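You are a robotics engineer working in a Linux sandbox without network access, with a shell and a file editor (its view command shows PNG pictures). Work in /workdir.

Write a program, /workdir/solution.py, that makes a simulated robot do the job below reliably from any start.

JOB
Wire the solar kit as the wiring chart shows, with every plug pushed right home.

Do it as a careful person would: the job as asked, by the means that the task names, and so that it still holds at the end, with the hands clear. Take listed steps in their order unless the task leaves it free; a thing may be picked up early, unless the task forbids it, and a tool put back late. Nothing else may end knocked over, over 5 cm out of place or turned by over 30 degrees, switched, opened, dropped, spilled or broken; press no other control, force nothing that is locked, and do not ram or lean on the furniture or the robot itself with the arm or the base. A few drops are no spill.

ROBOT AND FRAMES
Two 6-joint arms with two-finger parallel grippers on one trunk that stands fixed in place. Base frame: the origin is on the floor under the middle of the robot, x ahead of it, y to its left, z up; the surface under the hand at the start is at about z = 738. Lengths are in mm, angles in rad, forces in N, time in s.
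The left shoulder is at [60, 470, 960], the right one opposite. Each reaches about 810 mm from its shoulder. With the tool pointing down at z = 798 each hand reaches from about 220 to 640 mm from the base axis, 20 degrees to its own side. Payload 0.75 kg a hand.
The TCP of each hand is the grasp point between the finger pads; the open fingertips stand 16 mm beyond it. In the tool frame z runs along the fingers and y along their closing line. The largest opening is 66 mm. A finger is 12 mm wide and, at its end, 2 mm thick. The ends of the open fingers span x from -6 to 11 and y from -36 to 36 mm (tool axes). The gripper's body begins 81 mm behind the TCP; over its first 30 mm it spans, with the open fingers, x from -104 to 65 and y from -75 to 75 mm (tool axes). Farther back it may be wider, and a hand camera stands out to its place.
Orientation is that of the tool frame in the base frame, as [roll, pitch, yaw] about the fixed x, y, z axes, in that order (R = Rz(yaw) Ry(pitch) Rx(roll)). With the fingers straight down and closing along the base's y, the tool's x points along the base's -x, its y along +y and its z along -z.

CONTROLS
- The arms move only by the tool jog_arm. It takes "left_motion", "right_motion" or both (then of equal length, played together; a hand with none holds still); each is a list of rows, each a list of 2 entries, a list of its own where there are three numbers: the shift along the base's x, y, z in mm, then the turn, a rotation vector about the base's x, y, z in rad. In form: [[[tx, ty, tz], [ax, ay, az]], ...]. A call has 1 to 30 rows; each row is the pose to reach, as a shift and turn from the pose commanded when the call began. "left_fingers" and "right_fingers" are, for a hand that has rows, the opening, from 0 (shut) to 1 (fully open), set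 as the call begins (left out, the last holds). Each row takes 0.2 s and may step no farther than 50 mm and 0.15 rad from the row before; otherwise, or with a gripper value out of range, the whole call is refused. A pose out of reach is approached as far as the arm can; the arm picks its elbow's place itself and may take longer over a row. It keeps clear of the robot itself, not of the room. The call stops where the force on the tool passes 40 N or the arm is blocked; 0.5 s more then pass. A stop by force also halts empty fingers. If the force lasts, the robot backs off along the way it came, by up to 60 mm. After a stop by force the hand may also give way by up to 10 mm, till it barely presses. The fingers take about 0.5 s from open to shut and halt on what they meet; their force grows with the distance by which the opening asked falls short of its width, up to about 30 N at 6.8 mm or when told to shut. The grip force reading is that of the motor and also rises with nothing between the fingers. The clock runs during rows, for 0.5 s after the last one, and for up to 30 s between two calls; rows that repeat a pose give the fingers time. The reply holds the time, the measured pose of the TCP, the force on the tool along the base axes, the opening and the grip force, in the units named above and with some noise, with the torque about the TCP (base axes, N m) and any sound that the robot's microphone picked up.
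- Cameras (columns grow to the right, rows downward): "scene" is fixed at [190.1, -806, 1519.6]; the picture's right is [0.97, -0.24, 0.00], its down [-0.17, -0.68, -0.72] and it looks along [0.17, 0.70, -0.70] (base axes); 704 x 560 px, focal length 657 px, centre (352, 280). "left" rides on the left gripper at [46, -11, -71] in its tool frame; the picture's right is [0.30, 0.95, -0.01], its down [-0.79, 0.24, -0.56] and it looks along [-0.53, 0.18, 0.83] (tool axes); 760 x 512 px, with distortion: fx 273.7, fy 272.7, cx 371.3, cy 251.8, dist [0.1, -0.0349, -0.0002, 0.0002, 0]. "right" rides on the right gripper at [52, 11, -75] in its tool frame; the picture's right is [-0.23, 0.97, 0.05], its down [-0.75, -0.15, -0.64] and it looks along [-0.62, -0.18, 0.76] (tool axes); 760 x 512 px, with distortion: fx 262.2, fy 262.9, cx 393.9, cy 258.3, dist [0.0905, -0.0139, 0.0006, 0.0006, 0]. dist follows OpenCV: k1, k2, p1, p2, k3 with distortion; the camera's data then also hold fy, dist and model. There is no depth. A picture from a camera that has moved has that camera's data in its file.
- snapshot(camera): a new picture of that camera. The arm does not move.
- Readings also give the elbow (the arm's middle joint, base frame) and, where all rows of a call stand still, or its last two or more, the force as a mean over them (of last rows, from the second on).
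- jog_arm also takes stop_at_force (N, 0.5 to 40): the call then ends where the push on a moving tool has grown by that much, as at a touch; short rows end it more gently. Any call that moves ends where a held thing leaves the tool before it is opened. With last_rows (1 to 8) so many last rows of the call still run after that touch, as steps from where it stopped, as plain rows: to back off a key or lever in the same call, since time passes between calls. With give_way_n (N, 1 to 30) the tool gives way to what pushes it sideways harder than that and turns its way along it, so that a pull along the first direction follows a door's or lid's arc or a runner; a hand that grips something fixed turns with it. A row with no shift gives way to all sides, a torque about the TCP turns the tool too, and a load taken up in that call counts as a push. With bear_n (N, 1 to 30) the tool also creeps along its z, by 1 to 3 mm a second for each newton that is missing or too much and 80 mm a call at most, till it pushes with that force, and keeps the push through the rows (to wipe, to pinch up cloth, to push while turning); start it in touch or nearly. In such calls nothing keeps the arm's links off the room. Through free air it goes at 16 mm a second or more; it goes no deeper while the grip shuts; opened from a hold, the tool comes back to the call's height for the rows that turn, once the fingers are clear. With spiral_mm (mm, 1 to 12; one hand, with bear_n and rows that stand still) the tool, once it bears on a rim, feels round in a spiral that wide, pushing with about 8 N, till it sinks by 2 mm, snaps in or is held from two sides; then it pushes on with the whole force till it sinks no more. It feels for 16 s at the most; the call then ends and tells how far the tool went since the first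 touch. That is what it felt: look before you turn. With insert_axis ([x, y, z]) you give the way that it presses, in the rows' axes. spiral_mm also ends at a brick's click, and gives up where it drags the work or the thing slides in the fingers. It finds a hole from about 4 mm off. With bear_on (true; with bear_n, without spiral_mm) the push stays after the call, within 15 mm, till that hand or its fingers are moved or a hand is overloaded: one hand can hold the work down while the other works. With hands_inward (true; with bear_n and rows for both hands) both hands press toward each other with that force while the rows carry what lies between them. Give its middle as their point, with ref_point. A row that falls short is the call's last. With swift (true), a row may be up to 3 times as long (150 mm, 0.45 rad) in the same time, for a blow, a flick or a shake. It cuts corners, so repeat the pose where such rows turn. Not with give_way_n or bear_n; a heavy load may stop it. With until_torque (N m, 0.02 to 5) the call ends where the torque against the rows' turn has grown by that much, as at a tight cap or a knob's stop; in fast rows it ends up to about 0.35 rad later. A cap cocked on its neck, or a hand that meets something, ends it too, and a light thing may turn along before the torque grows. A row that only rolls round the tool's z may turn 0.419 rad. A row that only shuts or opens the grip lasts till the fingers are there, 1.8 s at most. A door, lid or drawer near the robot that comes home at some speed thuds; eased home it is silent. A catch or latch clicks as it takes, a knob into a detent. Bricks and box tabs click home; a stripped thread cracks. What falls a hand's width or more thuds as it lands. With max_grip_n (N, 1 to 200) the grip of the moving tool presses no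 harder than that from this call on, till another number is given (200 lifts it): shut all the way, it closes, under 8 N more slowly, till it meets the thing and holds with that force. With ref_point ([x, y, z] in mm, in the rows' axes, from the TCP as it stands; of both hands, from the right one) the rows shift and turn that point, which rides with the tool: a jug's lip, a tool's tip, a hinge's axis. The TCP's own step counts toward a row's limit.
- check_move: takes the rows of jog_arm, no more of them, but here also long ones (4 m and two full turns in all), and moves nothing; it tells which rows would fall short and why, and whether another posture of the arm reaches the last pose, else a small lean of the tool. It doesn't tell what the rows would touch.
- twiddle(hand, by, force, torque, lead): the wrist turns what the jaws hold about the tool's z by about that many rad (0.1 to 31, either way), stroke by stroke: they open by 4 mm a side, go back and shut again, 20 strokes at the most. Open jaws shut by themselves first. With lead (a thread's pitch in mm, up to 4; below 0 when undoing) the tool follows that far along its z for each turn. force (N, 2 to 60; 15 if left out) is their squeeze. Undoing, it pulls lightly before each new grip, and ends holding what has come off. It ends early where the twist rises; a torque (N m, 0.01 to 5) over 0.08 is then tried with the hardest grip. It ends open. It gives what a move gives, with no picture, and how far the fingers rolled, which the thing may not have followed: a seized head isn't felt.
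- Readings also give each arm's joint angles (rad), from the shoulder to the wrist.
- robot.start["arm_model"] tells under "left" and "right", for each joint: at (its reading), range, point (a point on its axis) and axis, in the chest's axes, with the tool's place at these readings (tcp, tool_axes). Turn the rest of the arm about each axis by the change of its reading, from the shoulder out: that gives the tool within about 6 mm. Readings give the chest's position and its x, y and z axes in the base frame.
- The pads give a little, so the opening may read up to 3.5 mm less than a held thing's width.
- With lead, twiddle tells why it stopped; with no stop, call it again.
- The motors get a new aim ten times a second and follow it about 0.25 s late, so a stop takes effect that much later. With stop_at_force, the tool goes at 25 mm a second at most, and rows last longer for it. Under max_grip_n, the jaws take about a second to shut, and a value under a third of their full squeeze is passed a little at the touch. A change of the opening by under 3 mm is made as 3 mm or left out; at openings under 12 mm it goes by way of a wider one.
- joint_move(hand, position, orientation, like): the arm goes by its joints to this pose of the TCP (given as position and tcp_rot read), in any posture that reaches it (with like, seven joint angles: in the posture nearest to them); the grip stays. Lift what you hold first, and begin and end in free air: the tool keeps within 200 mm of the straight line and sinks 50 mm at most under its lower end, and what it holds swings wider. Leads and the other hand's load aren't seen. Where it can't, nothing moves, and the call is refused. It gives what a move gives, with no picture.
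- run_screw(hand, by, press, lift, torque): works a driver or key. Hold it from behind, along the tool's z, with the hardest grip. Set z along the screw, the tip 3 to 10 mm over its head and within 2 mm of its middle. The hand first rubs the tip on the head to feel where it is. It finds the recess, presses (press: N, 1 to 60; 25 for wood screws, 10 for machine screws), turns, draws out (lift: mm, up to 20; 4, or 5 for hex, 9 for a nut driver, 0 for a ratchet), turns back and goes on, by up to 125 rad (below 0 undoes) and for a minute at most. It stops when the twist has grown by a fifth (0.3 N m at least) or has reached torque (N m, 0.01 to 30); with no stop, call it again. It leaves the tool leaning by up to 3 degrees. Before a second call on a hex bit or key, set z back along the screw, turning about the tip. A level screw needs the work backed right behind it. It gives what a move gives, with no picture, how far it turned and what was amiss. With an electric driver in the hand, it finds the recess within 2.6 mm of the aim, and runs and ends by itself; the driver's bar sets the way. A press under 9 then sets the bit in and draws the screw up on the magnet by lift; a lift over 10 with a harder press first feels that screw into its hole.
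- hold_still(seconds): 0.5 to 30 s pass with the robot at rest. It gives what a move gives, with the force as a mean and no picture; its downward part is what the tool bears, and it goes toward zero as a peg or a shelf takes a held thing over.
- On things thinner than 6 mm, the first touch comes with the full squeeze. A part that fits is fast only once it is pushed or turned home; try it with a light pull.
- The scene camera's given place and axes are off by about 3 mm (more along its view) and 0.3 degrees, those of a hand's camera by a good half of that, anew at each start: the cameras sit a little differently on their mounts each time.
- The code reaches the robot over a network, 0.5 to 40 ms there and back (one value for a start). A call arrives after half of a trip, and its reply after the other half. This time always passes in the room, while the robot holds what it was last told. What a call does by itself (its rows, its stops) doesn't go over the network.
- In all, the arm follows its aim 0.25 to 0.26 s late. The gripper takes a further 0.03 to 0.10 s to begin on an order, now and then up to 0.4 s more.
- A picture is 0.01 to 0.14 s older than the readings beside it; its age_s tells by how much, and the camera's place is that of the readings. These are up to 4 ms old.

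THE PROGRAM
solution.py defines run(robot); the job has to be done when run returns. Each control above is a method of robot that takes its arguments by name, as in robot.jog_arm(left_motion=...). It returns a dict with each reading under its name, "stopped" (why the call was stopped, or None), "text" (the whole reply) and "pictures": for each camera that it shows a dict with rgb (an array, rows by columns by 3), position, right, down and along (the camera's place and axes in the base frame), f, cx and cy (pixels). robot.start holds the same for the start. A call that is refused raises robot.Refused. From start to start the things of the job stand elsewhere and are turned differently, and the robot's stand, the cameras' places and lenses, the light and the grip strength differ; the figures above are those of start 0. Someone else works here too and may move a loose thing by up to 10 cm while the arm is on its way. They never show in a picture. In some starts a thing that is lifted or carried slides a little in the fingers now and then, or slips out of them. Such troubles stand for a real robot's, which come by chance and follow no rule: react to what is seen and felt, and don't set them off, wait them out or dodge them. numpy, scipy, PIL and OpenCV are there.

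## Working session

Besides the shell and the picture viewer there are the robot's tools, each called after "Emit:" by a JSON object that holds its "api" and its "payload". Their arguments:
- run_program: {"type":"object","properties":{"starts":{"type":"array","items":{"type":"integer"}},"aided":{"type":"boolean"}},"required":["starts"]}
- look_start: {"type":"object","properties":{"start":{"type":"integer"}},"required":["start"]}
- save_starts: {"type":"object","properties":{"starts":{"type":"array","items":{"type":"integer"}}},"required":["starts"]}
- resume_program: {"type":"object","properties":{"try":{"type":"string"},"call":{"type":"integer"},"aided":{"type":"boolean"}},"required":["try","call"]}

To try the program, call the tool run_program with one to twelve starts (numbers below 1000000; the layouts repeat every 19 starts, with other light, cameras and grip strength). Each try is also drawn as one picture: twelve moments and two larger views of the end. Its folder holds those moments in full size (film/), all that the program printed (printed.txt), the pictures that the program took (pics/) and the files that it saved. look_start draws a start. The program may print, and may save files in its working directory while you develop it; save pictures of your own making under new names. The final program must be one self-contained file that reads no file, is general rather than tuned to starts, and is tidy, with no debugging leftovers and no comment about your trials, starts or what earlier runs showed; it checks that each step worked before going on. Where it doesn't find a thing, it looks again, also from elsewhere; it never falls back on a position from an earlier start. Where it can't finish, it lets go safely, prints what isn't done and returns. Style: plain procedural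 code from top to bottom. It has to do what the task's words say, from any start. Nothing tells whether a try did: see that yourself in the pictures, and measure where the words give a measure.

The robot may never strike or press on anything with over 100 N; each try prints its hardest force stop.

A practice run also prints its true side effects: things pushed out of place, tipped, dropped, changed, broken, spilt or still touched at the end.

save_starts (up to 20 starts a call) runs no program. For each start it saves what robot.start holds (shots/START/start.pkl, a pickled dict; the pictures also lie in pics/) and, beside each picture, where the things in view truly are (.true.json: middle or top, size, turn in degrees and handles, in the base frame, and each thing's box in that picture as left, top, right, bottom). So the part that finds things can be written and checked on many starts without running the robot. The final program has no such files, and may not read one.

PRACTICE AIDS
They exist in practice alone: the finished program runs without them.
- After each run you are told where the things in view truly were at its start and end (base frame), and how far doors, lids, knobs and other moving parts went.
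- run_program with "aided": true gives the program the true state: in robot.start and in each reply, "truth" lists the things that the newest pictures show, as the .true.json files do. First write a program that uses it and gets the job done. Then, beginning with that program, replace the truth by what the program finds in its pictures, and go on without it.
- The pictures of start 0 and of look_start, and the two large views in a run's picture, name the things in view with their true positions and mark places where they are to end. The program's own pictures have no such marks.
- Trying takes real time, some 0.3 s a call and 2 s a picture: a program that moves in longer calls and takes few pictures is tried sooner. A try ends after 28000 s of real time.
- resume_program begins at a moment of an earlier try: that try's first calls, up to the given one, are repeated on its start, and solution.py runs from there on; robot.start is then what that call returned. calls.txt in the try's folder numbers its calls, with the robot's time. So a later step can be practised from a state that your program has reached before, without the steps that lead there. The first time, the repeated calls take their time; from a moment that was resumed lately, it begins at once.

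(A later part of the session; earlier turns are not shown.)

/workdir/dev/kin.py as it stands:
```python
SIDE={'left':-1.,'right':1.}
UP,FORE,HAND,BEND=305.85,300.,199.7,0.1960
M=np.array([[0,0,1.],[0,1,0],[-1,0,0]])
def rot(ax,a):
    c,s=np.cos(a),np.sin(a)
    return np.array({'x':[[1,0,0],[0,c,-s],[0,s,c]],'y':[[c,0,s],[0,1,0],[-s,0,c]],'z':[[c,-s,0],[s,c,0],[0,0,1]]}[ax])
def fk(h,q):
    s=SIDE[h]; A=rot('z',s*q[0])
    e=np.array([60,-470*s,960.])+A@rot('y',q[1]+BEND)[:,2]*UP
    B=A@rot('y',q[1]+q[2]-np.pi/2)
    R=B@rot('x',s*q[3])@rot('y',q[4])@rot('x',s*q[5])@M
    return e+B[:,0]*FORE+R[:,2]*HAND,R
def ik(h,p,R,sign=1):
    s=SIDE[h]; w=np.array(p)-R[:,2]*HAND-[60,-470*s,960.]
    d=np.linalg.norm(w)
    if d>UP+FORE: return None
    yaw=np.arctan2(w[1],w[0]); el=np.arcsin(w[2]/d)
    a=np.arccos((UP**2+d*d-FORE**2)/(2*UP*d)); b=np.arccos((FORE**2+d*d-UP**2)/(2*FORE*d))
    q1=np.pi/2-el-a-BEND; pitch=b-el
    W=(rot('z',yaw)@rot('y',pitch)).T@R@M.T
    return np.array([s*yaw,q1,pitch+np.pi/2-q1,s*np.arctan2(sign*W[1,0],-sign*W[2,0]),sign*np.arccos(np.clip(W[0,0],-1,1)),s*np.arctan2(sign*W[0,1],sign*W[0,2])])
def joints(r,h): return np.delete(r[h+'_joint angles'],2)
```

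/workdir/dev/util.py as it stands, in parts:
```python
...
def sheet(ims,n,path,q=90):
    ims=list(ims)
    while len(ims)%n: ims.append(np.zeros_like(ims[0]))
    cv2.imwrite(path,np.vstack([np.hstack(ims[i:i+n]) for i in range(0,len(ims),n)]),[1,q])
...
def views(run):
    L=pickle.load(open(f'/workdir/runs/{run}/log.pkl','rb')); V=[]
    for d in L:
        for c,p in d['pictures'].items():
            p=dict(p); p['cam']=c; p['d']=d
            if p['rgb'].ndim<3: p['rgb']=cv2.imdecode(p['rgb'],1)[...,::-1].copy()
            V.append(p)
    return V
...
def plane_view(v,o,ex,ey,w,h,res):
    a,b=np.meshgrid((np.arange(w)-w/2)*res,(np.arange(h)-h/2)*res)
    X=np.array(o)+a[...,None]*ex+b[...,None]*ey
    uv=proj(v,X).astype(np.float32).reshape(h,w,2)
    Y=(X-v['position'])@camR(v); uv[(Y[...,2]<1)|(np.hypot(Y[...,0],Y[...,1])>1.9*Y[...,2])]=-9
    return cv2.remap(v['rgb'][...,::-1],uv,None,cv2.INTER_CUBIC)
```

Emit:
{"api": "run_program", "payload": {"starts": [0,2,7,10,13,18], "aided": true}}

```text
start 0: the program ran to its end; ended at 78 s after 60 calls; force stops 0; side effects: none; picture: runs/008_start0/film.png
truly, at the start (base frame, mm): yellow lead middle [305.0, -41.0, 740.0]; yellow plug middle [366.0, 77.0, 744.0], turned -40.0 degrees; yellow plug middle [409.0, 4.0, 744.0], turned -39.0 degrees; white lead middle [351.0, -279.0, 741.0]; white plug middle [476.0, -261.0, 744.0], turned -105.0 degrees; white plug middle [451.0, -357.0, 744.0], turned -105.0 degrees; blue lead middle [276.0, 271.0, 740.0]; blue plug middle [394.0, 278.0, 744.0], turned -96.0 degrees; blue plug middle [385.0, 234.0, 744.0], turned -87.0 degrees; red lead middle [297.0, -223.0, 742.0]; red plug middle [391.0, -168.0, 744.0], turned -73.0 degrees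; red plug middle [414.0, -198.0, 744.0], turned -61.0 degrees
truly, at the end (base frame, mm): yellow plug middle [366.0, 77.0, 744.0], turned -40.0 degrees; yellow plug middle [409.0, 4.0, 744.0], turned -39.0 degrees; white lead middle [351.0, -279.0, 741.0]; white plug middle [476.0, -261.0, 744.0], turned -105.0 degrees; white plug middle [451.0, -357.0, 744.0], turned -105.0 degrees; blue lead middle [276.0, 271.0, 740.0]; blue plug middle [394.0, 278.0, 744.0], turned -96.0 degrees; blue plug middle [385.0, 234.0, 744.0], turned -87.0 degrees; red lead middle [297.0, -223.0, 742.0]; red plug middle [391.0, -168.0, 744.0], turned -73.0 degrees; red plug middle [414.0, -198.0, 744.0], turned -61.0 degrees
8 25.5
8 [ 0.04  0.08  0.45  0.42 -0.36 -1.   -0.09  0.45] [-159.93 -174.52  -50.15  -50.16  -49.99 -174.02 -159.87] [39.91 39.93 39.1  39.15 39.39 39.49 39.34 38.86] 77.6

start 2: the program ran to its end; ended at 76 s after 59 calls; force stops 0; side effects: none; picture: runs/008_start2/film.png
truly, at the start (base frame, mm): yellow lead middle [387.0, -58.0, 749.0]; yellow plug middle [487.0, -3.0, 752.0], turned -99.0 degrees; yellow plug middle [489.0, -37.0, 752.0], turned -35.0 degrees; white lead middle [312.0, -380.0, 749.0]; white plug middle [422.0, -441.0, 752.0], turned -168.0 degrees; white plug middle [323.0, -508.0, 752.0], turned -160.0 degrees; blue lead middle [425.0, 255.0, 749.0]; blue plug middle [554.0, 184.0, 752.0], turned -139.0 degrees; blue plug middle [452.0, 166.0, 752.0], turned -111.0 degrees; red lead middle [292.0, -258.0, 750.0]; red plug middle [404.0, -221.0, 752.0], turned -105.0 degrees; red plug middle [394.0, -296.0, 753.0], turned -85.0 degrees
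truly, at the end (base frame, mm): yellow lead middle [387.0, -58.0, 749.0]; yellow plug middle [487.0, -3.0, 752.0], turned -99.0 degrees; yellow plug middle [489.0, -37.0, 752.0], turned -35.0 degrees; white lead middle [312.0, -380.0, 749.0]; white plug middle [422.0, -441.0, 752.0], turned -168.0 degrees; white plug middle [323.0, -508.0, 752.0], turned -160.0 degrees; blue lead middle [425.0, 255.0, 749.0]; blue plug middle [554.0, 184.0, 752.0], turned -139.0 degrees; blue plug middle [452.0, 166.0, 752.0], turned -111.0 degrees; red lead middle [292.0, -258.0, 750.0]; red plug middle [404.0, -221.0, 752.0], turned -105.0 degrees; red plug middle [394.0, -296.0, 753.0], turned -85.0 degrees
8 24.8
REFUSED joint_move it found no way there; nothing moved
8 [ 0.15  0.12 -0.16 -0.17 -0.11 -0.03  0.01  0.2 ] [-159.97 -174.9   -50.    -49.91  -50.13 -174.44 -159.76] [39.63 39.48 39.34 39.38 39.35 39.33 39.17 38.95] 75.8

start 7: the program ran to its end; ended at 75 s after 60 calls; force stops 0; side effects: none; picture: runs/008_start7/film.png
truly, at the start (base frame, mm): yellow lead middle [329.0, 151.0, 740.0]; yellow plug middle [387.0, 185.0, 743.0], turned -100.0 degrees; yellow plug middle [454.0, 202.0, 743.0], turned -29.0 degrees; white lead middle [299.0, -246.0, 739.0]; white plug middle [416.0, -203.0, 743.0], turned -110.0 degrees; white plug middle [411.0, -319.0, 743.0], turned -112.0 degrees; blue lead middle [278.0, 309.0, 740.0]; blue plug middle [396.0, 342.0, 743.0], turned -92.0 degrees; blue plug middle [396.0, 271.0, 743.0], turned -85.0 degrees; red lead middle [388.0, -186.0, 740.0]; red plug middle [443.0, -135.0, 743.0], turned -71.0 degrees; red plug middle [500.0, -120.0, 743.0], turned -34.0 degrees; wiring chart middle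 [742.0, 210.0, 866.0], turned -74.0 degrees
truly, at the end (base frame, mm): yellow lead middle [329.0, 151.0, 740.0]; yellow plug middle [387.0, 185.0, 743.0], turned -100.0 degrees; yellow plug middle [454.0, 202.0, 743.0], turned -29.0 degrees; white lead middle [299.0, -246.0, 739.0]; white plug middle [416.0, -203.0, 743.0], turned -110.0 degrees; white plug middle [411.0, -319.0, 743.0], turned -112.0 degrees; blue lead middle [278.0, 309.0, 740.0]; blue plug middle [396.0, 342.0, 743.0], turned -92.0 degrees; blue plug middle [396.0, 271.0, 743.0], turned -85.0 degrees; red lead middle [388.0, -186.0, 740.0]; red plug middle [443.0, -135.0, 743.0], turned -71.0 degrees; red plug middle [500.0, -120.0, 743.0], turned -34.0 degrees
8 24.8
8 [-0.12 -0.1   0.24  0.35 -0.09 -0.09 -0.25  0.06] [-160.01 -174.96  -50.2   -49.88  -50.15 -175.3  -160.07] [40.11 40.07 39.72 39.7  39.96 39.94 40.06 40.18] 74.5

start 10: the program ran to its end; ended at 78 s after 60 calls; force stops 0; side effects: none; picture: runs/008_start10/film.png
truly, at the start (base frame, mm): yellow lead middle [295.0, 91.0, 736.0]; yellow plug middle [371.0, 142.0, 739.0], turned -106.0 degrees; yellow plug middle [431.0, 87.0, 739.0], turned -64.0 degrees; white lead middle [420.0, -298.0, 737.0]; white plug middle [548.0, -288.0, 739.0], turned -106.0 degrees; white plug middle [516.0, -381.0, 739.0], turned -109.0 degrees; blue lead middle [321.0, 311.0, 736.0]; blue plug middle [402.0, 464.0, 739.0], turned -19.0 degrees; blue plug middle [417.0, 297.0, 739.0], turned -52.0 degrees; red lead middle [398.0, -133.0, 736.0]; red plug middle [525.0, -119.0, 739.0], turned -107.0 degrees; red plug middle [491.0, -208.0, 740.0], turned -95.0 degrees
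truly, at the end (base frame, mm): yellow lead middle [295.0, 91.0, 736.0]; yellow plug middle [371.0, 142.0, 739.0], turned -106.0 degrees; yellow plug middle [431.0, 87.0, 739.0], turned -64.0 degrees; white lead middle [420.0, -298.0, 737.0]; white plug middle [516.0, -381.0, 739.0], turned -109.0 degrees; blue lead middle [321.0, 311.0, 736.0]; blue plug middle [402.0, 464.0, 739.0], turned -19.0 degrees; blue plug middle [417.0, 297.0, 739.0], turned -52.0 degrees; red lead middle [398.0, -133.0, 736.0]; red plug middle [525.0, -119.0, 739.0], turned -107.0 degrees; red plug middle [491.0, -208.0, 740.0], turned -95.0 degrees
8 26.0
8 [-0.95 -0.7   0.28  0.83  1.08  0.8   0.38 -1.72] [-159.81 -175.17  -50.14  -49.82  -50.09 -175.18 -159.6 ] [40.19 40.31 39.81 39.63 39.64 39.91 40.25 41.58] 77.4

start 13: the program ran to its end; ended at 77 s after 60 calls; force stops 0; side effects: none; picture: runs/008_start13/film.png
truly, at the start (base frame, mm): yellow lead middle [290.0, -51.0, 734.0]; yellow plug middle [323.0, 112.0, 737.0], turned -12.0 degrees; yellow plug middle [366.0, -17.0, 737.0], turned -23.0 degrees; white lead middle [300.0, -390.0, 736.0]; white plug middle [408.0, -307.0, 739.0], turned -69.0 degrees; white plug middle [398.0, -434.0, 737.0], turned -103.0 degrees; blue lead middle [254.0, 78.0, 734.0]; blue plug middle [359.0, 94.0, 738.0], turned -73.0 degrees; blue plug middle [371.0, 19.0, 737.0], turned -102.0 degrees; red lead middle [323.0, -253.0, 734.0]; red plug middle [388.0, -152.0, 737.0], turned -66.0 degrees; red plug middle [459.0, -242.0, 737.0], turned -85.0 degrees; wiring chart middle [745.0, -134.0, 872.0], turned -88.0 degrees
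truly, at the end (base frame, mm): yellow lead middle [290.0, -51.0, 734.0]; yellow plug middle [323.0, 112.0, 737.0], turned -12.0 degrees; yellow plug middle [366.0, -17.0, 737.0], turned -23.0 degrees; white lead middle [300.0, -390.0, 736.0]; white plug middle [408.0, -307.0, 739.0], turned -69.0 degrees; white plug middle [398.0, -434.0, 737.0], turned -103.0 degrees; blue lead middle [254.0, 78.0, 734.0]; blue plug middle [359.0, 94.0, 738.0], turned -73.0 degrees; blue plug middle [371.0, 19.0, 737.0], turned -102.0 degrees; red lead middle [323.0, -253.0, 734.0]; red plug middle [388.0, -152.0, 737.0], turned -66.0 degrees; red plug middle [459.0, -242.0, 737.0], turned -85.0 degrees
8 25.9
8 [ 0.06  0.05  0.09 -0.1  -0.06 -0.16 -0.04  0.16] [-159.83 -174.59  -49.97  -49.98  -49.88 -174.85 -160.03] [39.72 39.75 39.65 39.74 39.74 39.63 39.8  39.5 ] 76.9

start 18: the program ran to its end; ended at 78 s after 60 calls; force stops 0; side effects: none; picture: runs/008_start18/film.png
truly, at the start (base frame, mm): yellow lead middle [321.0, 108.0, 742.0]; yellow plug middle [451.0, 38.0, 746.0], turned -129.0 degrees; yellow plug middle [371.0, 36.0, 746.0], turned -139.0 degrees; white lead middle [316.0, -428.0, 743.0]; white plug middle [378.0, -288.0, 746.0], turned -46.0 degrees; white plug middle [453.0, -438.0, 746.0], turned -49.0 degrees; blue lead middle [416.0, 257.0, 743.0]; blue plug middle [514.0, 166.0, 746.0], turned -138.0 degrees; blue plug middle [462.0, 188.0, 746.0], turned -146.0 degrees; red lead middle [332.0, -188.0, 743.0]; red plug middle [443.0, -218.0, 746.0], turned -107.0 degrees; red plug middle [431.0, -245.0, 746.0], turned -114.0 degrees
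truly, at the end (base frame, mm): yellow lead middle [321.0, 108.0, 742.0]; yellow plug middle [451.0, 38.0, 746.0], turned -129.0 degrees; yellow plug middle [371.0, 36.0, 746.0], turned -139.0 degrees; white lead middle [316.0, -428.0, 743.0]; white plug middle [378.0, -288.0, 746.0], turned -46.0 degrees; white plug middle [453.0, -438.0, 746.0], turned -49.0 degrees; blue lead middle [416.0, 257.0, 743.0]; blue plug middle [514.0, 166.0, 746.0], turned -138.0 degrees; blue plug middle [462.0, 188.0, 746.0], turned -146.0 degrees; red lead middle [332.0, -188.0, 743.0]; red plug middle [443.0, -218.0, 746.0], turned -107.0 degrees; red plug middle [431.0, -245.0, 746.0], turned -114.0 degrees
8 25.1
8 [ 0.08  0.16 -0.15 -0.03 -0.06 -0.28  0.19  0.09] [-160.09 -175.02  -50.14  -50.06  -49.93 -174.71 -159.82] [39.87 39.78 39.98 39.77 39.82 39.92 39.63 39.32] 77.6
```

```bash
cd /workdir/dev; cat > t5.py <<'EOF'
from util import *
ims=[]
for run in ('007_start0','007_start2'):
  V=views(run)[3:8]
  for i,s in ((0,-1),(1,-1),(2,-1),(0,1)):
    v=V[i]; d=v['d']; R=Ro.from_euler('xyz',d['right_tcp_rot']).as_matrix()
    v=dict(v); v['rgb']=((v['rgb']/255.)**.45*255).astype(np.uint8)
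    im=plane_view(v,d['right_position']+R@[0,s*d['right_width']/2,-25],R[:,0],R[:,2],400,550,.2)
    for k in range(-40,41,10): cv2.line(im,(200+k*5,0),(200+k*5,550),(0,0,255) if k==0 else (255,200,0),1)
    for k in range(-80,31,10): cv2.line(im,(0,400+k*5),(400,400+k*5),(0,0,255) if k==0 else (255,200,0),1)
    ims.append(im)
sheet(ims,4,'../v/a.jpg')
EOF
python3 t5.py
```

```text
(no output)
```

View /workdir/v/a.jpg

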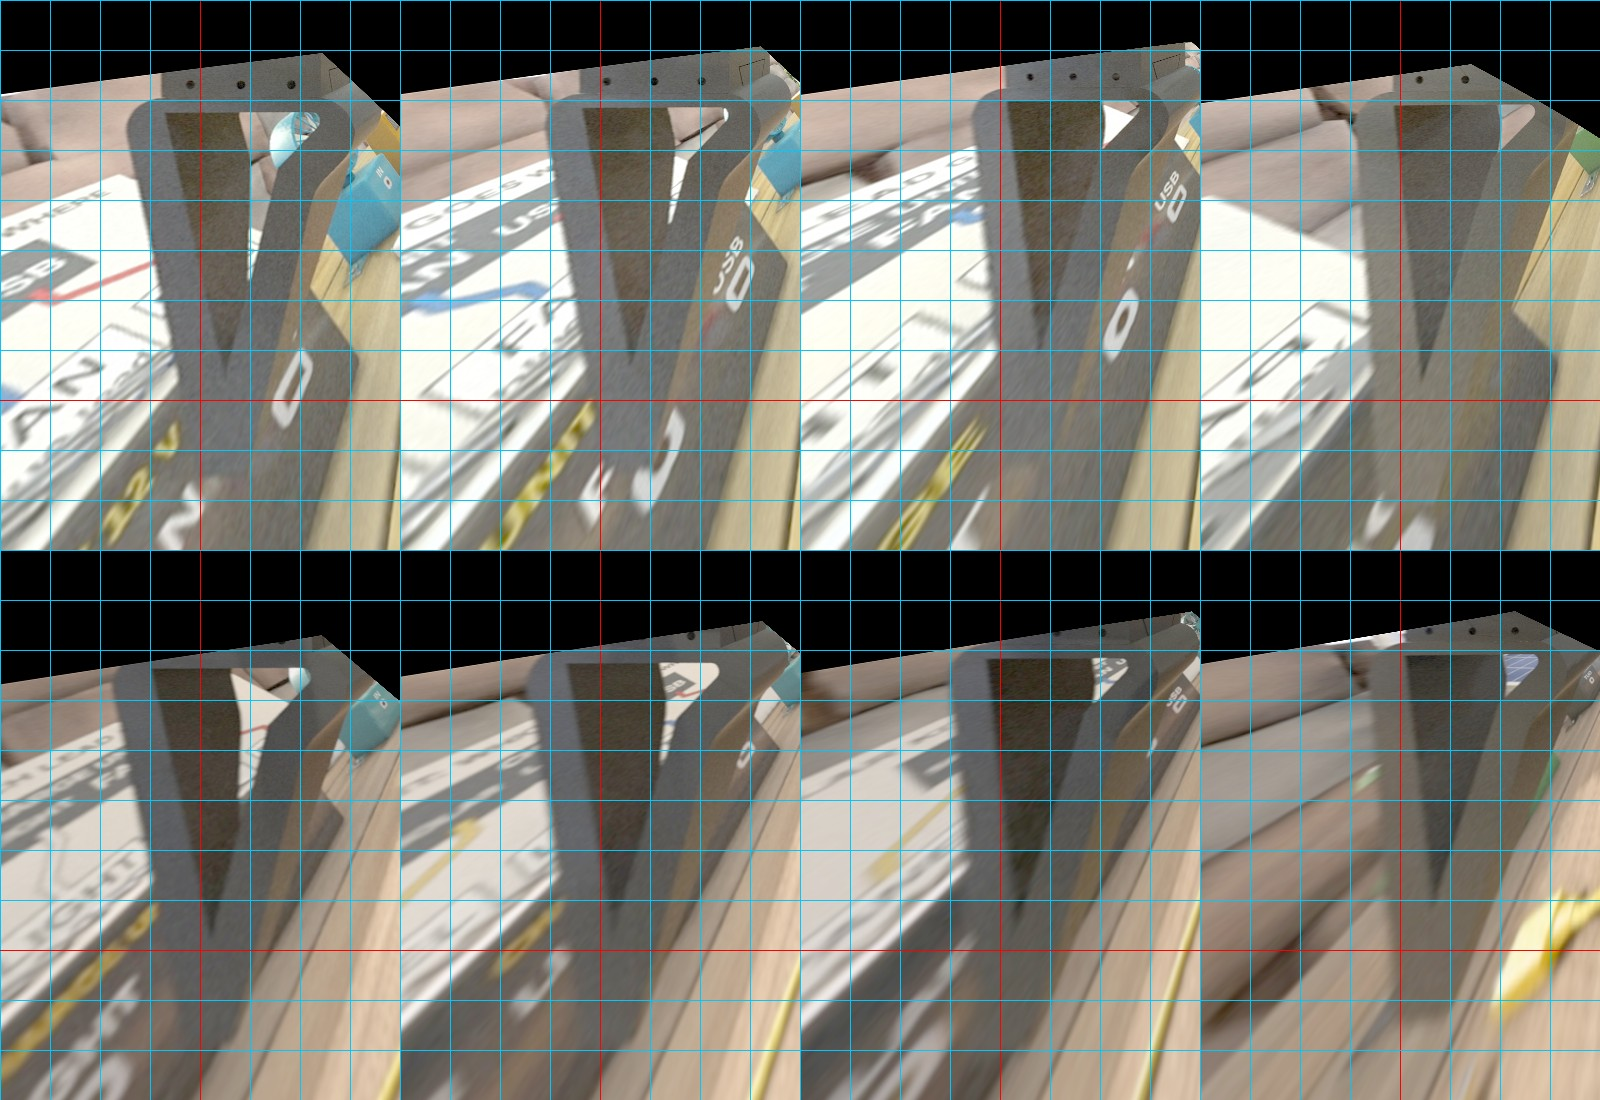

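Emit:
{"api": "run_program", "payload": {"starts": [1,3,4,5,6,8,9,11,12,14,16,17], "aided": true}}

```text
start 1: the program ran to its end; ended at 76 s after 60 calls; force stops 0; side effects: none; picture: runs/009_start1/film.png
truly, at the start (base frame, mm): yellow lead middle [270.0, 100.0, 744.0]; yellow plug middle [392.0, 124.0, 748.0], turned -111.0 degrees; yellow plug middle [370.0, 14.0, 748.0], turned -93.0 degrees; white lead middle [417.0, -269.0, 744.0]; white plug middle [537.0, -279.0, 748.0], turned -118.0 degrees; white plug middle [502.0, -384.0, 748.0], turned -103.0 degrees; blue lead middle [254.0, 414.0, 744.0]; blue plug middle [373.0, 411.0, 748.0], turned -130.0 degrees; blue plug middle [351.0, 331.0, 748.0], turned -119.0 degrees; red lead middle [287.0, -162.0, 744.0]; red plug middle [359.0, -73.0, 748.0], turned -33.0 degrees; red plug middle [405.0, -158.0, 748.0], turned -70.0 degrees
truly, at the end (base frame, mm): yellow lead middle [270.0, 100.0, 744.0]; yellow plug middle [392.0, 124.0, 748.0], turned -111.0 degrees; yellow plug middle [370.0, 14.0, 748.0], turned -93.0 degrees; white lead middle [417.0, -269.0, 744.0]; white plug middle [537.0, -279.0, 748.0], turned -118.0 degrees; white plug middle [502.0, -384.0, 748.0], turned -103.0 degrees; blue lead middle [254.0, 414.0, 744.0]; blue plug middle [373.0, 411.0, 748.0], turned -130.0 degrees; blue plug middle [351.0, 331.0, 748.0], turned -119.0 degrees; red lead middle [287.0, -162.0, 744.0]; red plug middle [359.0, -73.0, 748.0], turned -33.0 degrees; red plug middle [405.0, -158.0, 748.0], turned -70.0 degrees
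8 25.2
8 [ 0.06 -0.09 -0.07  0.02  0.07 -0.04  0.15 -0.1 ] [-160.02 -175.36  -50.05  -49.97  -50.01 -175.39 -159.96] [39.3  39.4  39.32 39.3  39.32 39.31 39.24 39.12] 76.0

start 3: the program ran to its end; ended at 76 s after 60 calls; force stops 0; side effects: none; picture: runs/009_start3/film.png
truly, at the start (base frame, mm): yellow lead middle [295.0, -33.0, 744.0]; yellow plug middle [369.0, 82.0, 747.0], turned -77.0 degrees; yellow plug middle [404.0, -15.0, 747.0], turned -42.0 degrees; white lead middle [367.0, -447.0, 744.0]; white plug middle [322.0, -334.0, 747.0], turned -40.0 degrees; white plug middle [466.0, -338.0, 747.0], turned -19.0 degrees; blue lead middle [351.0, 267.0, 744.0]; blue plug middle [398.0, 214.0, 747.0], turned 175.0 degrees; blue plug middle [389.0, 116.0, 747.0], turned -163.0 degrees; red lead middle [341.0, -219.0, 744.0]; red plug middle [428.0, -135.0, 747.0], turned -55.0 degrees; red plug middle [468.0, -234.0, 747.0], turned -88.0 degrees
truly, at the end (base frame, mm): yellow lead middle [295.0, -33.0, 744.0]; yellow plug middle [369.0, 82.0, 747.0], turned -77.0 degrees; yellow plug middle [404.0, -15.0, 747.0], turned -42.0 degrees; white lead middle [367.0, -447.0, 744.0]; white plug middle [322.0, -334.0, 747.0], turned -40.0 degrees; white plug middle [466.0, -338.0, 747.0], turned -19.0 degrees; blue lead middle [351.0, 267.0, 744.0]; blue plug middle [398.0, 214.0, 747.0], turned 175.0 degrees; blue plug middle [389.0, 116.0, 747.0], turned -163.0 degrees; red lead middle [341.0, -219.0, 744.0]; red plug middle [428.0, -135.0, 747.0], turned -55.0 degrees; red plug middle [468.0, -234.0, 747.0], turned -88.0 degrees
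8 25.0
8 [-0.04 -0.03  0.05  0.1  -0.08  0.22 -0.33  0.12] [-160.06 -174.72  -50.17  -50.08  -49.82 -174.57 -159.79] [39.98 40.03 39.92 39.85 40.03 39.97 40.59 40.24] 76.4

start 4: the program ran to its end; ended at 76 s after 60 calls; force stops 0; side effects: none; picture: runs/009_start4/film.png
truly, at the start (base frame, mm): yellow lead middle [308.0, 4.0, 741.0]; yellow plug middle [364.0, 59.0, 743.0], turned -98.0 degrees; yellow plug middle [448.0, 17.0, 743.0], turned -57.0 degrees; white lead middle [314.0, -376.0, 740.0]; white plug middle [382.0, -330.0, 743.0], turned -109.0 degrees; white plug middle [468.0, -403.0, 743.0], turned -106.0 degrees; blue lead middle [305.0, 228.0, 740.0]; blue plug middle [428.0, 266.0, 743.0], turned -86.0 degrees; blue plug middle [402.0, 192.0, 743.0], turned -92.0 degrees; red lead middle [363.0, -68.0, 740.0]; red plug middle [484.0, -88.0, 743.0], turned -160.0 degrees; red plug middle [418.0, -202.0, 743.0], turned -148.0 degrees
truly, at the end (base frame, mm): yellow lead middle [308.0, 4.0, 741.0]; yellow plug middle [364.0, 59.0, 743.0], turned -98.0 degrees; yellow plug middle [448.0, 17.0, 743.0], turned -57.0 degrees; white lead middle [314.0, -376.0, 740.0]; white plug middle [382.0, -330.0, 743.0], turned -109.0 degrees; white plug middle [468.0, -403.0, 743.0], turned -106.0 degrees; blue lead middle [305.0, 228.0, 740.0]; blue plug middle [428.0, 266.0, 743.0], turned -86.0 degrees; blue plug middle [402.0, 192.0, 743.0], turned -92.0 degrees; red lead middle [363.0, -68.0, 740.0]; red plug middle [484.0, -88.0, 743.0], turned -160.0 degrees; red plug middle [418.0, -202.0, 743.0], turned -148.0 degrees
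7 24.6
8 [ 0.05  0.17 -0.24 -0.04 -0.04 -0.01  0.01  0.1 ] [-159.73 -174.92  -49.87  -49.94  -49.93 -174.9  -159.56] [40.78 40.36 40.22 40.09 40.05 39.86 39.67 39.4 ] 75.6

start 5: the program ran to its end; ended at 78 s after 60 calls; force stops 0; side effects: none; picture: runs/009_start5/film.png
truly, at the start (base frame, mm): yellow lead middle [273.0, 72.0, 734.0]; yellow plug middle [402.0, 91.0, 738.0], turned -123.0 degrees; yellow plug middle [359.0, -21.0, 738.0], turned -101.0 degrees; white lead middle [266.0, -319.0, 735.0]; white plug middle [347.0, -228.0, 738.0], turned -65.0 degrees; white plug middle [407.0, -327.0, 738.0], turned -79.0 degrees; blue lead middle [252.0, 379.0, 732.0]; blue plug middle [322.0, 332.0, 738.0], turned -161.0 degrees; blue plug middle [313.0, 242.0, 738.0], turned -153.0 degrees; red lead middle [334.0, -210.0, 734.0]; red plug middle [423.0, -86.0, 738.0], turned -72.0 degrees; red plug middle [459.0, -253.0, 738.0], turned -96.0 degrees
truly, at the end (base frame, mm): yellow lead middle [273.0, 72.0, 734.0]; yellow plug middle [402.0, 91.0, 738.0], turned -123.0 degrees; yellow plug middle [359.0, -21.0, 738.0], turned -101.0 degrees; white lead middle [266.0, -319.0, 735.0]; white plug middle [347.0, -228.0, 738.0], turned -65.0 degrees; white plug middle [407.0, -327.0, 738.0], turned -79.0 degrees; blue lead middle [252.0, 379.0, 732.0]; blue plug middle [322.0, 332.0, 738.0], turned -161.0 degrees; blue plug middle [313.0, 242.0, 738.0], turned -153.0 degrees; red lead middle [334.0, -210.0, 734.0]; red plug middle [423.0, -86.0, 738.0], turned -72.0 degrees; red plug middle [459.0, -253.0, 738.0], turned -96.0 degrees
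8 26.2
8 [-0.02 -0.    0.12 -0.09 -0.01 -0.01  0.03 -0.02] [-159.72 -174.82  -49.83  -49.91  -49.94 -175.05 -159.73] [40.42 40.24 39.89 40.02 39.88 39.95 39.8  39.77] 78.0

start 6: the program ran to its end; ended at 78 s after 60 calls; force stops 0; side effects: none; picture: runs/009_start6/film.png
truly, at the start (base frame, mm): yellow lead middle [329.0, 109.0, 744.0]; yellow plug middle [430.0, 74.0, 748.0], turned -146.0 degrees; yellow plug middle [393.0, 26.0, 748.0], turned -76.0 degrees; white lead middle [322.0, -287.0, 745.0]; white plug middle [446.0, -301.0, 748.0], turned -98.0 degrees; white plug middle [383.0, -373.0, 748.0], turned -139.0 degrees; blue lead middle [327.0, 194.0, 745.0]; blue plug middle [418.0, 264.0, 748.0], turned -106.0 degrees; blue plug middle [443.0, 206.0, 748.0], turned -56.0 degrees; red lead middle [416.0, -165.0, 745.0]; red plug middle [542.0, -134.0, 748.0], turned -98.0 degrees; red plug middle [519.0, -258.0, 748.0], turned -112.0 degrees
truly, at the end (base frame, mm): yellow lead middle [329.0, 109.0, 744.0]; yellow plug middle [430.0, 74.0, 748.0], turned -146.0 degrees; white lead middle [322.0, -287.0, 745.0]; white plug middle [446.0, -301.0, 748.0], turned -98.0 degrees; white plug middle [383.0, -373.0, 748.0], turned -139.0 degrees; blue lead middle [327.0, 194.0, 745.0]; blue plug middle [418.0, 264.0, 748.0], turned -106.0 degrees; blue plug middle [443.0, 206.0, 748.0], turned -56.0 degrees; red lead middle [416.0, -165.0, 745.0]; red plug middle [542.0, -134.0, 748.0], turned -98.0 degrees; red plug middle [519.0, -258.0, 748.0], turned -112.0 degrees
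8 25.5
8 [-0.01  0.39 -0.22 -0.25 -0.15  0.03  0.06  0.14] [-159.69 -174.83  -49.89  -49.97  -49.79 -174.99 -159.99] [40.05 39.89 40.1  40.2  40.1  40.1  40.16 40.04] 77.8

start 8: the program ran to its end; ended at 75 s after 60 calls; force stops 0; side effects: none; picture: runs/009_start8/film.png
truly, at the start (base frame, mm): yellow lead middle [257.0, -59.0, 733.0]; yellow plug middle [371.0, 33.0, 738.0], turned -60.0 degrees; yellow plug middle [366.0, -75.0, 738.0], turned -64.0 degrees; white lead middle [335.0, -465.0, 734.0]; white plug middle [409.0, -447.0, 738.0], turned -113.0 degrees; white plug middle [481.0, -526.0, 738.0], turned -103.0 degrees; blue lead middle [260.0, 186.0, 733.0]; blue plug middle [369.0, 190.0, 738.0], turned -106.0 degrees; blue plug middle [361.0, 85.0, 738.0], turned -118.0 degrees; red lead middle [335.0, -207.0, 734.0]; red plug middle [479.0, -232.0, 738.0], turned -141.0 degrees; red plug middle [389.0, -256.0, 738.0], turned -83.0 degrees
truly, at the end (base frame, mm): yellow lead middle [257.0, -59.0, 733.0]; yellow plug middle [371.0, 33.0, 738.0], turned -60.0 degrees; yellow plug middle [366.0, -75.0, 738.0], turned -64.0 degrees; white lead middle [335.0, -465.0, 734.0]; white plug middle [409.0, -447.0, 738.0], turned -113.0 degrees; white plug middle [481.0, -526.0, 738.0], turned -103.0 degrees; blue lead middle [260.0, 186.0, 733.0]; blue plug middle [369.0, 190.0, 738.0], turned -106.0 degrees; blue plug middle [361.0, 85.0, 738.0], turned -118.0 degrees; red lead middle [335.0, -207.0, 734.0]; red plug middle [479.0, -232.0, 738.0], turned -141.0 degrees; red plug middle [389.0, -256.0, 738.0], turned -83.0 degrees
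8 25.7
8 [-0.1  -0.   -0.07 -0.04  0.19  0.15  0.06 -0.19] [-159.99 -175.01  -49.91  -49.96  -49.87 -174.75 -159.79] [40.59 40.28 40.23 40.24 40.04 40.15 39.72 39.73] 74.8

start 9: the program ran to its end; ended at 76 s after 60 calls; force stops 0; side effects: none; picture: runs/009_start9/film.png
truly, at the start (base frame, mm): yellow lead middle [295.0, 14.0, 742.0]; yellow plug middle [356.0, 138.0, 745.0], turned -37.0 degrees; yellow plug middle [418.0, 40.0, 745.0], turned -73.0 degrees; white lead middle [411.0, -322.0, 741.0]; white plug middle [502.0, -300.0, 745.0], turned -88.0 degrees; white plug middle [542.0, -366.0, 745.0], turned -100.0 degrees; blue lead middle [298.0, 322.0, 741.0]; blue plug middle [384.0, 389.0, 745.0], turned -105.0 degrees; blue plug middle [399.0, 349.0, 745.0], turned -39.0 degrees; red lead middle [301.0, -29.0, 741.0]; red plug middle [427.0, -36.0, 745.0], turned -116.0 degrees; red plug middle [383.0, -126.0, 745.0], turned -116.0 degrees
truly, at the end (base frame, mm): yellow lead middle [295.0, 14.0, 742.0]; yellow plug middle [356.0, 138.0, 745.0], turned -37.0 degrees; yellow plug middle [418.0, 40.0, 745.0], turned -73.0 degrees; white lead middle [411.0, -322.0, 741.0]; white plug middle [502.0, -300.0, 745.0], turned -88.0 degrees; white plug middle [542.0, -366.0, 745.0], turned -100.0 degrees; blue lead middle [298.0, 322.0, 741.0]; blue plug middle [384.0, 389.0, 745.0], turned -105.0 degrees; blue plug middle [399.0, 349.0, 745.0], turned -39.0 degrees; red lead middle [301.0, -29.0, 741.0]; red plug middle [427.0, -36.0, 745.0], turned -116.0 degrees; red plug middle [383.0, -126.0, 745.0], turned -116.0 degrees
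8 25.8
8 [ 0.16 -0.   -0.11 -0.06 -0.12 -0.   -0.    0.14] [-159.94 -175.11  -49.97  -49.97  -50.02 -174.71 -159.75] [40.08 40.03 39.97 39.93 39.94 39.79 39.8  39.97] 76.3

start 11: the program ran to its end; ended at 78 s after 60 calls; force stops 0; side effects: none; picture: runs/009_start11/film.png
truly, at the start (base frame, mm): yellow lead middle [365.0, 39.0, 735.0]; yellow plug middle [477.0, 120.0, 738.0], turned -53.0 degrees; yellow plug middle [423.0, 62.0, 738.0], turned -3.0 degrees; white lead middle [332.0, -293.0, 735.0]; white plug middle [437.0, -204.0, 738.0], turned -115.0 degrees; white plug middle [452.0, -395.0, 738.0], turned -82.0 degrees; blue lead middle [445.0, 434.0, 735.0]; blue plug middle [503.0, 281.0, 738.0], turned -167.0 degrees; red lead middle [287.0, -206.0, 735.0]; red plug middle [419.0, -85.0, 738.0], turned -49.0 degrees; red plug middle [366.0, -253.0, 738.0], turned -69.0 degrees
truly, at the end (base frame, mm): yellow lead middle [365.0, 39.0, 735.0]; yellow plug middle [477.0, 120.0, 738.0], turned -53.0 degrees; yellow plug middle [423.0, 62.0, 738.0], turned -3.0 degrees; white lead middle [332.0, -293.0, 735.0]; white plug middle [437.0, -204.0, 738.0], turned -115.0 degrees; white plug middle [452.0, -395.0, 738.0], turned -82.0 degrees; blue lead middle [445.0, 434.0, 735.0]; blue plug middle [533.0, 420.0, 738.0], turned -163.0 degrees; blue plug middle [503.0, 281.0, 738.0], turned -167.0 degrees; red lead middle [287.0, -206.0, 735.0]; red plug middle [419.0, -85.0, 738.0], turned -49.0 degrees; red plug middle [366.0, -253.0, 738.0], turned -69.0 degrees
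8 25.9
8 [ 0.02  0.15 -0.02 -0.02 -0.11 -0.23  0.1   0.1 ] [-159.69 -174.61  -49.96  -49.87  -49.92 -174.99 -159.67] [40.   39.79 39.85 39.87 39.89 39.87 39.83 39.81] 77.6

start 12: the program ran to its end; ended at 76 s after 60 calls; force stops 0; side effects: none; picture: runs/009_start12/film.png
truly, at the start (base frame, mm): yellow lead middle [304.0, 116.0, 751.0]; yellow plug middle [375.0, 203.0, 754.0], turned -42.0 degrees; yellow plug middle [449.0, 103.0, 754.0], turned -91.0 degrees; white lead middle [314.0, -311.0, 754.0]; white plug middle [440.0, -266.0, 755.0], turned -97.0 degrees; white plug middle [419.0, -415.0, 754.0], turned -108.0 degrees; blue lead middle [343.0, 318.0, 751.0]; blue plug middle [422.0, 371.0, 754.0], turned -83.0 degrees; blue plug middle [465.0, 350.0, 754.0], turned -63.0 degrees; red lead middle [326.0, -210.0, 753.0]; red plug middle [376.0, -161.0, 754.0], turned -69.0 degrees; red plug middle [480.0, -182.0, 754.0], turned -111.0 degrees
truly, at the end (base frame, mm): yellow lead middle [304.0, 116.0, 751.0]; yellow plug middle [375.0, 203.0, 754.0], turned -42.0 degrees; yellow plug middle [449.0, 103.0, 754.0], turned -91.0 degrees; white lead middle [314.0, -311.0, 754.0]; white plug middle [440.0, -266.0, 755.0], turned -97.0 degrees; white plug middle [419.0, -415.0, 754.0], turned -108.0 degrees; blue lead middle [343.0, 318.0, 751.0]; blue plug middle [422.0, 371.0, 754.0], turned -83.0 degrees; blue plug middle [465.0, 350.0, 754.0], turned -63.0 degrees; red lead middle [326.0, -210.0, 753.0]; red plug middle [376.0, -161.0, 754.0], turned -69.0 degrees; red plug middle [480.0, -182.0, 754.0], turned -111.0 degrees
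8 25.2
8 [-0.19  0.02 -0.01  0.53 -0.02 -0.14 -0.19 -0.  ] [-160.19 -175.33  -49.82  -49.67  -50.31 -174.97 -159.78] [41.64 41.12 40.54 40.09 40.18 40.24 40.26 40.54] 75.9

start 14: the program ran to its end; ended at 74 s after 60 calls; force stops 0; side effects: none; picture: runs/009_start14/film.png
truly, at the start (base frame, mm): yellow lead middle [321.0, 111.0, 734.0]; yellow plug middle [398.0, 131.0, 738.0], turned -140.0 degrees; yellow plug middle [449.0, -2.0, 738.0], turned -131.0 degrees; white lead middle [406.0, -468.0, 734.0]; white plug middle [519.0, -440.0, 738.0], turned -94.0 degrees; white plug middle [509.0, -478.0, 738.0], turned -54.0 degrees; blue lead middle [294.0, 190.0, 735.0]; blue plug middle [347.0, 337.0, 738.0], turned -19.0 degrees; blue plug middle [344.0, 238.0, 738.0], turned -7.0 degrees; red lead middle [257.0, -176.0, 734.0]; red plug middle [337.0, -53.0, 738.0], turned -19.0 degrees; red plug middle [346.0, -164.0, 738.0], turned -38.0 degrees
truly, at the end (base frame, mm): yellow lead middle [321.0, 111.0, 734.0]; yellow plug middle [398.0, 131.0, 738.0], turned -140.0 degrees; yellow plug middle [449.0, -2.0, 738.0], turned -131.0 degrees; white lead middle [406.0, -468.0, 734.0]; white plug middle [519.0, -440.0, 738.0], turned -94.0 degrees; white plug middle [509.0, -478.0, 738.0], turned -54.0 degrees; blue lead middle [294.0, 190.0, 735.0]; blue plug middle [347.0, 337.0, 738.0], turned -19.0 degrees; blue plug middle [344.0, 238.0, 738.0], turned -7.0 degrees; red lead middle [257.0, -176.0, 734.0]; red plug middle [337.0, -53.0, 738.0], turned -19.0 degrees; red plug middle [346.0, -164.0, 738.0], turned -38.0 degrees
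8 24.8
8 [-0.04  0.14 -0.1  -0.02 -0.01  0.01 -0.05  0.06] [-159.85 -174.81  -49.97  -49.93  -49.99 -174.89 -159.76] [39.62 39.43 39.45 39.36 39.32 39.27 39.41 39.35] 74.0

start 16: the program ran to its end; ended at 77 s after 60 calls; force stops 0; side effects: none; picture: runs/009_start16/film.png
truly, at the start (base frame, mm): yellow lead middle [428.0, 138.0, 734.0]; yellow plug middle [552.0, 217.0, 737.0], turned -84.0 degrees; yellow plug middle [535.0, 74.0, 737.0], turned -58.0 degrees; white lead middle [328.0, -420.0, 737.0]; white plug middle [446.0, -370.0, 738.0], turned -55.0 degrees; white plug middle [388.0, -371.0, 737.0], turned -40.0 degrees; blue lead middle [453.0, 352.0, 734.0]; blue plug middle [572.0, 323.0, 737.0], turned -85.0 degrees; blue plug middle [519.0, 285.0, 737.0], turned -105.0 degrees; red lead middle [338.0, -209.0, 734.0]; red plug middle [481.0, -141.0, 737.0], turned -96.0 degrees; red plug middle [422.0, -268.0, 737.0], turned -77.0 degrees
truly, at the end (base frame, mm): yellow lead middle [428.0, 138.0, 734.0]; yellow plug middle [552.0, 217.0, 737.0], turned -84.0 degrees; yellow plug middle [535.0, 74.0, 737.0], turned -58.0 degrees; white lead middle [328.0, -420.0, 737.0]; white plug middle [446.0, -370.0, 738.0], turned -55.0 degrees; white plug middle [388.0, -371.0, 737.0], turned -40.0 degrees; blue lead middle [453.0, 352.0, 734.0]; blue plug middle [572.0, 323.0, 737.0], turned -85.0 degrees; blue plug middle [519.0, 285.0, 737.0], turned -105.0 degrees; red lead middle [338.0, -209.0, 734.0]; red plug middle [481.0, -141.0, 737.0], turned -96.0 degrees; red plug middle [422.0, -268.0, 737.0], turned -77.0 degrees
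8 25.3
8 [ 0.06  0.1  -0.24 -0.07  0.04 -0.03  0.14 -0.01] [-160.18 -175.12  -49.91  -49.88  -50.14 -174.81 -159.95] [40.12 39.91 40.02 39.87 39.71 39.84 39.62 39.79] 76.6

start 17: the program ran to its end; ended at 78 s after 60 calls; force stops 0; side effects: none; picture: runs/009_start17/film.png
truly, at the start (base frame, mm): yellow lead middle [381.0, 96.0, 738.0]; yellow plug middle [511.0, 94.0, 742.0], turned -139.0 degrees; yellow plug middle [452.0, 11.0, 742.0], turned -103.0 degrees; white lead middle [296.0, -362.0, 738.0]; white plug middle [400.0, -287.0, 742.0], turned -70.0 degrees; white plug middle [399.0, -338.0, 742.0], turned -31.0 degrees; blue lead middle [234.0, 252.0, 723.0]; blue plug middle [353.0, 287.0, 742.0], turned -98.0 degrees; blue plug middle [340.0, 188.0, 742.0], turned -97.0 degrees; red lead middle [365.0, -144.0, 738.0]; red plug middle [475.0, -155.0, 742.0], turned -113.0 degrees; red plug middle [459.0, -246.0, 742.0], turned -117.0 degrees
truly, at the end (base frame, mm): yellow lead middle [381.0, 96.0, 738.0]; yellow plug middle [511.0, 94.0, 742.0], turned -139.0 degrees; white lead middle [296.0, -362.0, 738.0]; white plug middle [400.0, -287.0, 742.0], turned -70.0 degrees; white plug middle [399.0, -338.0, 742.0], turned -31.0 degrees; blue lead middle [234.0, 252.0, 723.0]; blue plug middle [353.0, 287.0, 742.0], turned -98.0 degrees; red lead middle [365.0, -144.0, 738.0]; red plug middle [475.0, -155.0, 742.0], turned -113.0 degrees; red plug middle [459.0, -246.0, 742.0], turned -117.0 degrees
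8 25.8
8 [-0.01 -0.02  0.06  0.06  0.   -0.17  0.14 -0.07] [-159.95 -174.96  -50.03  -50.02  -49.97 -175.01 -159.74] [39.2  39.24 39.27 39.33 39.39 39.59 39.66 39.87] 78.1
```

```bash
cd /workdir; ls runs/009_start1/pics | head -20
```

```text
000_left.json
000_left.png
000_right.json
000_right.png
000_scene.json
000_scene.png
002_left.json
002_left.png
004_right.json
004_right.png
007_left.json
007_left.png
009_left.json
009_left.png
011_left.json
011_left.png
013_left.json
013_left.png
016_left.json
016_left.png
```

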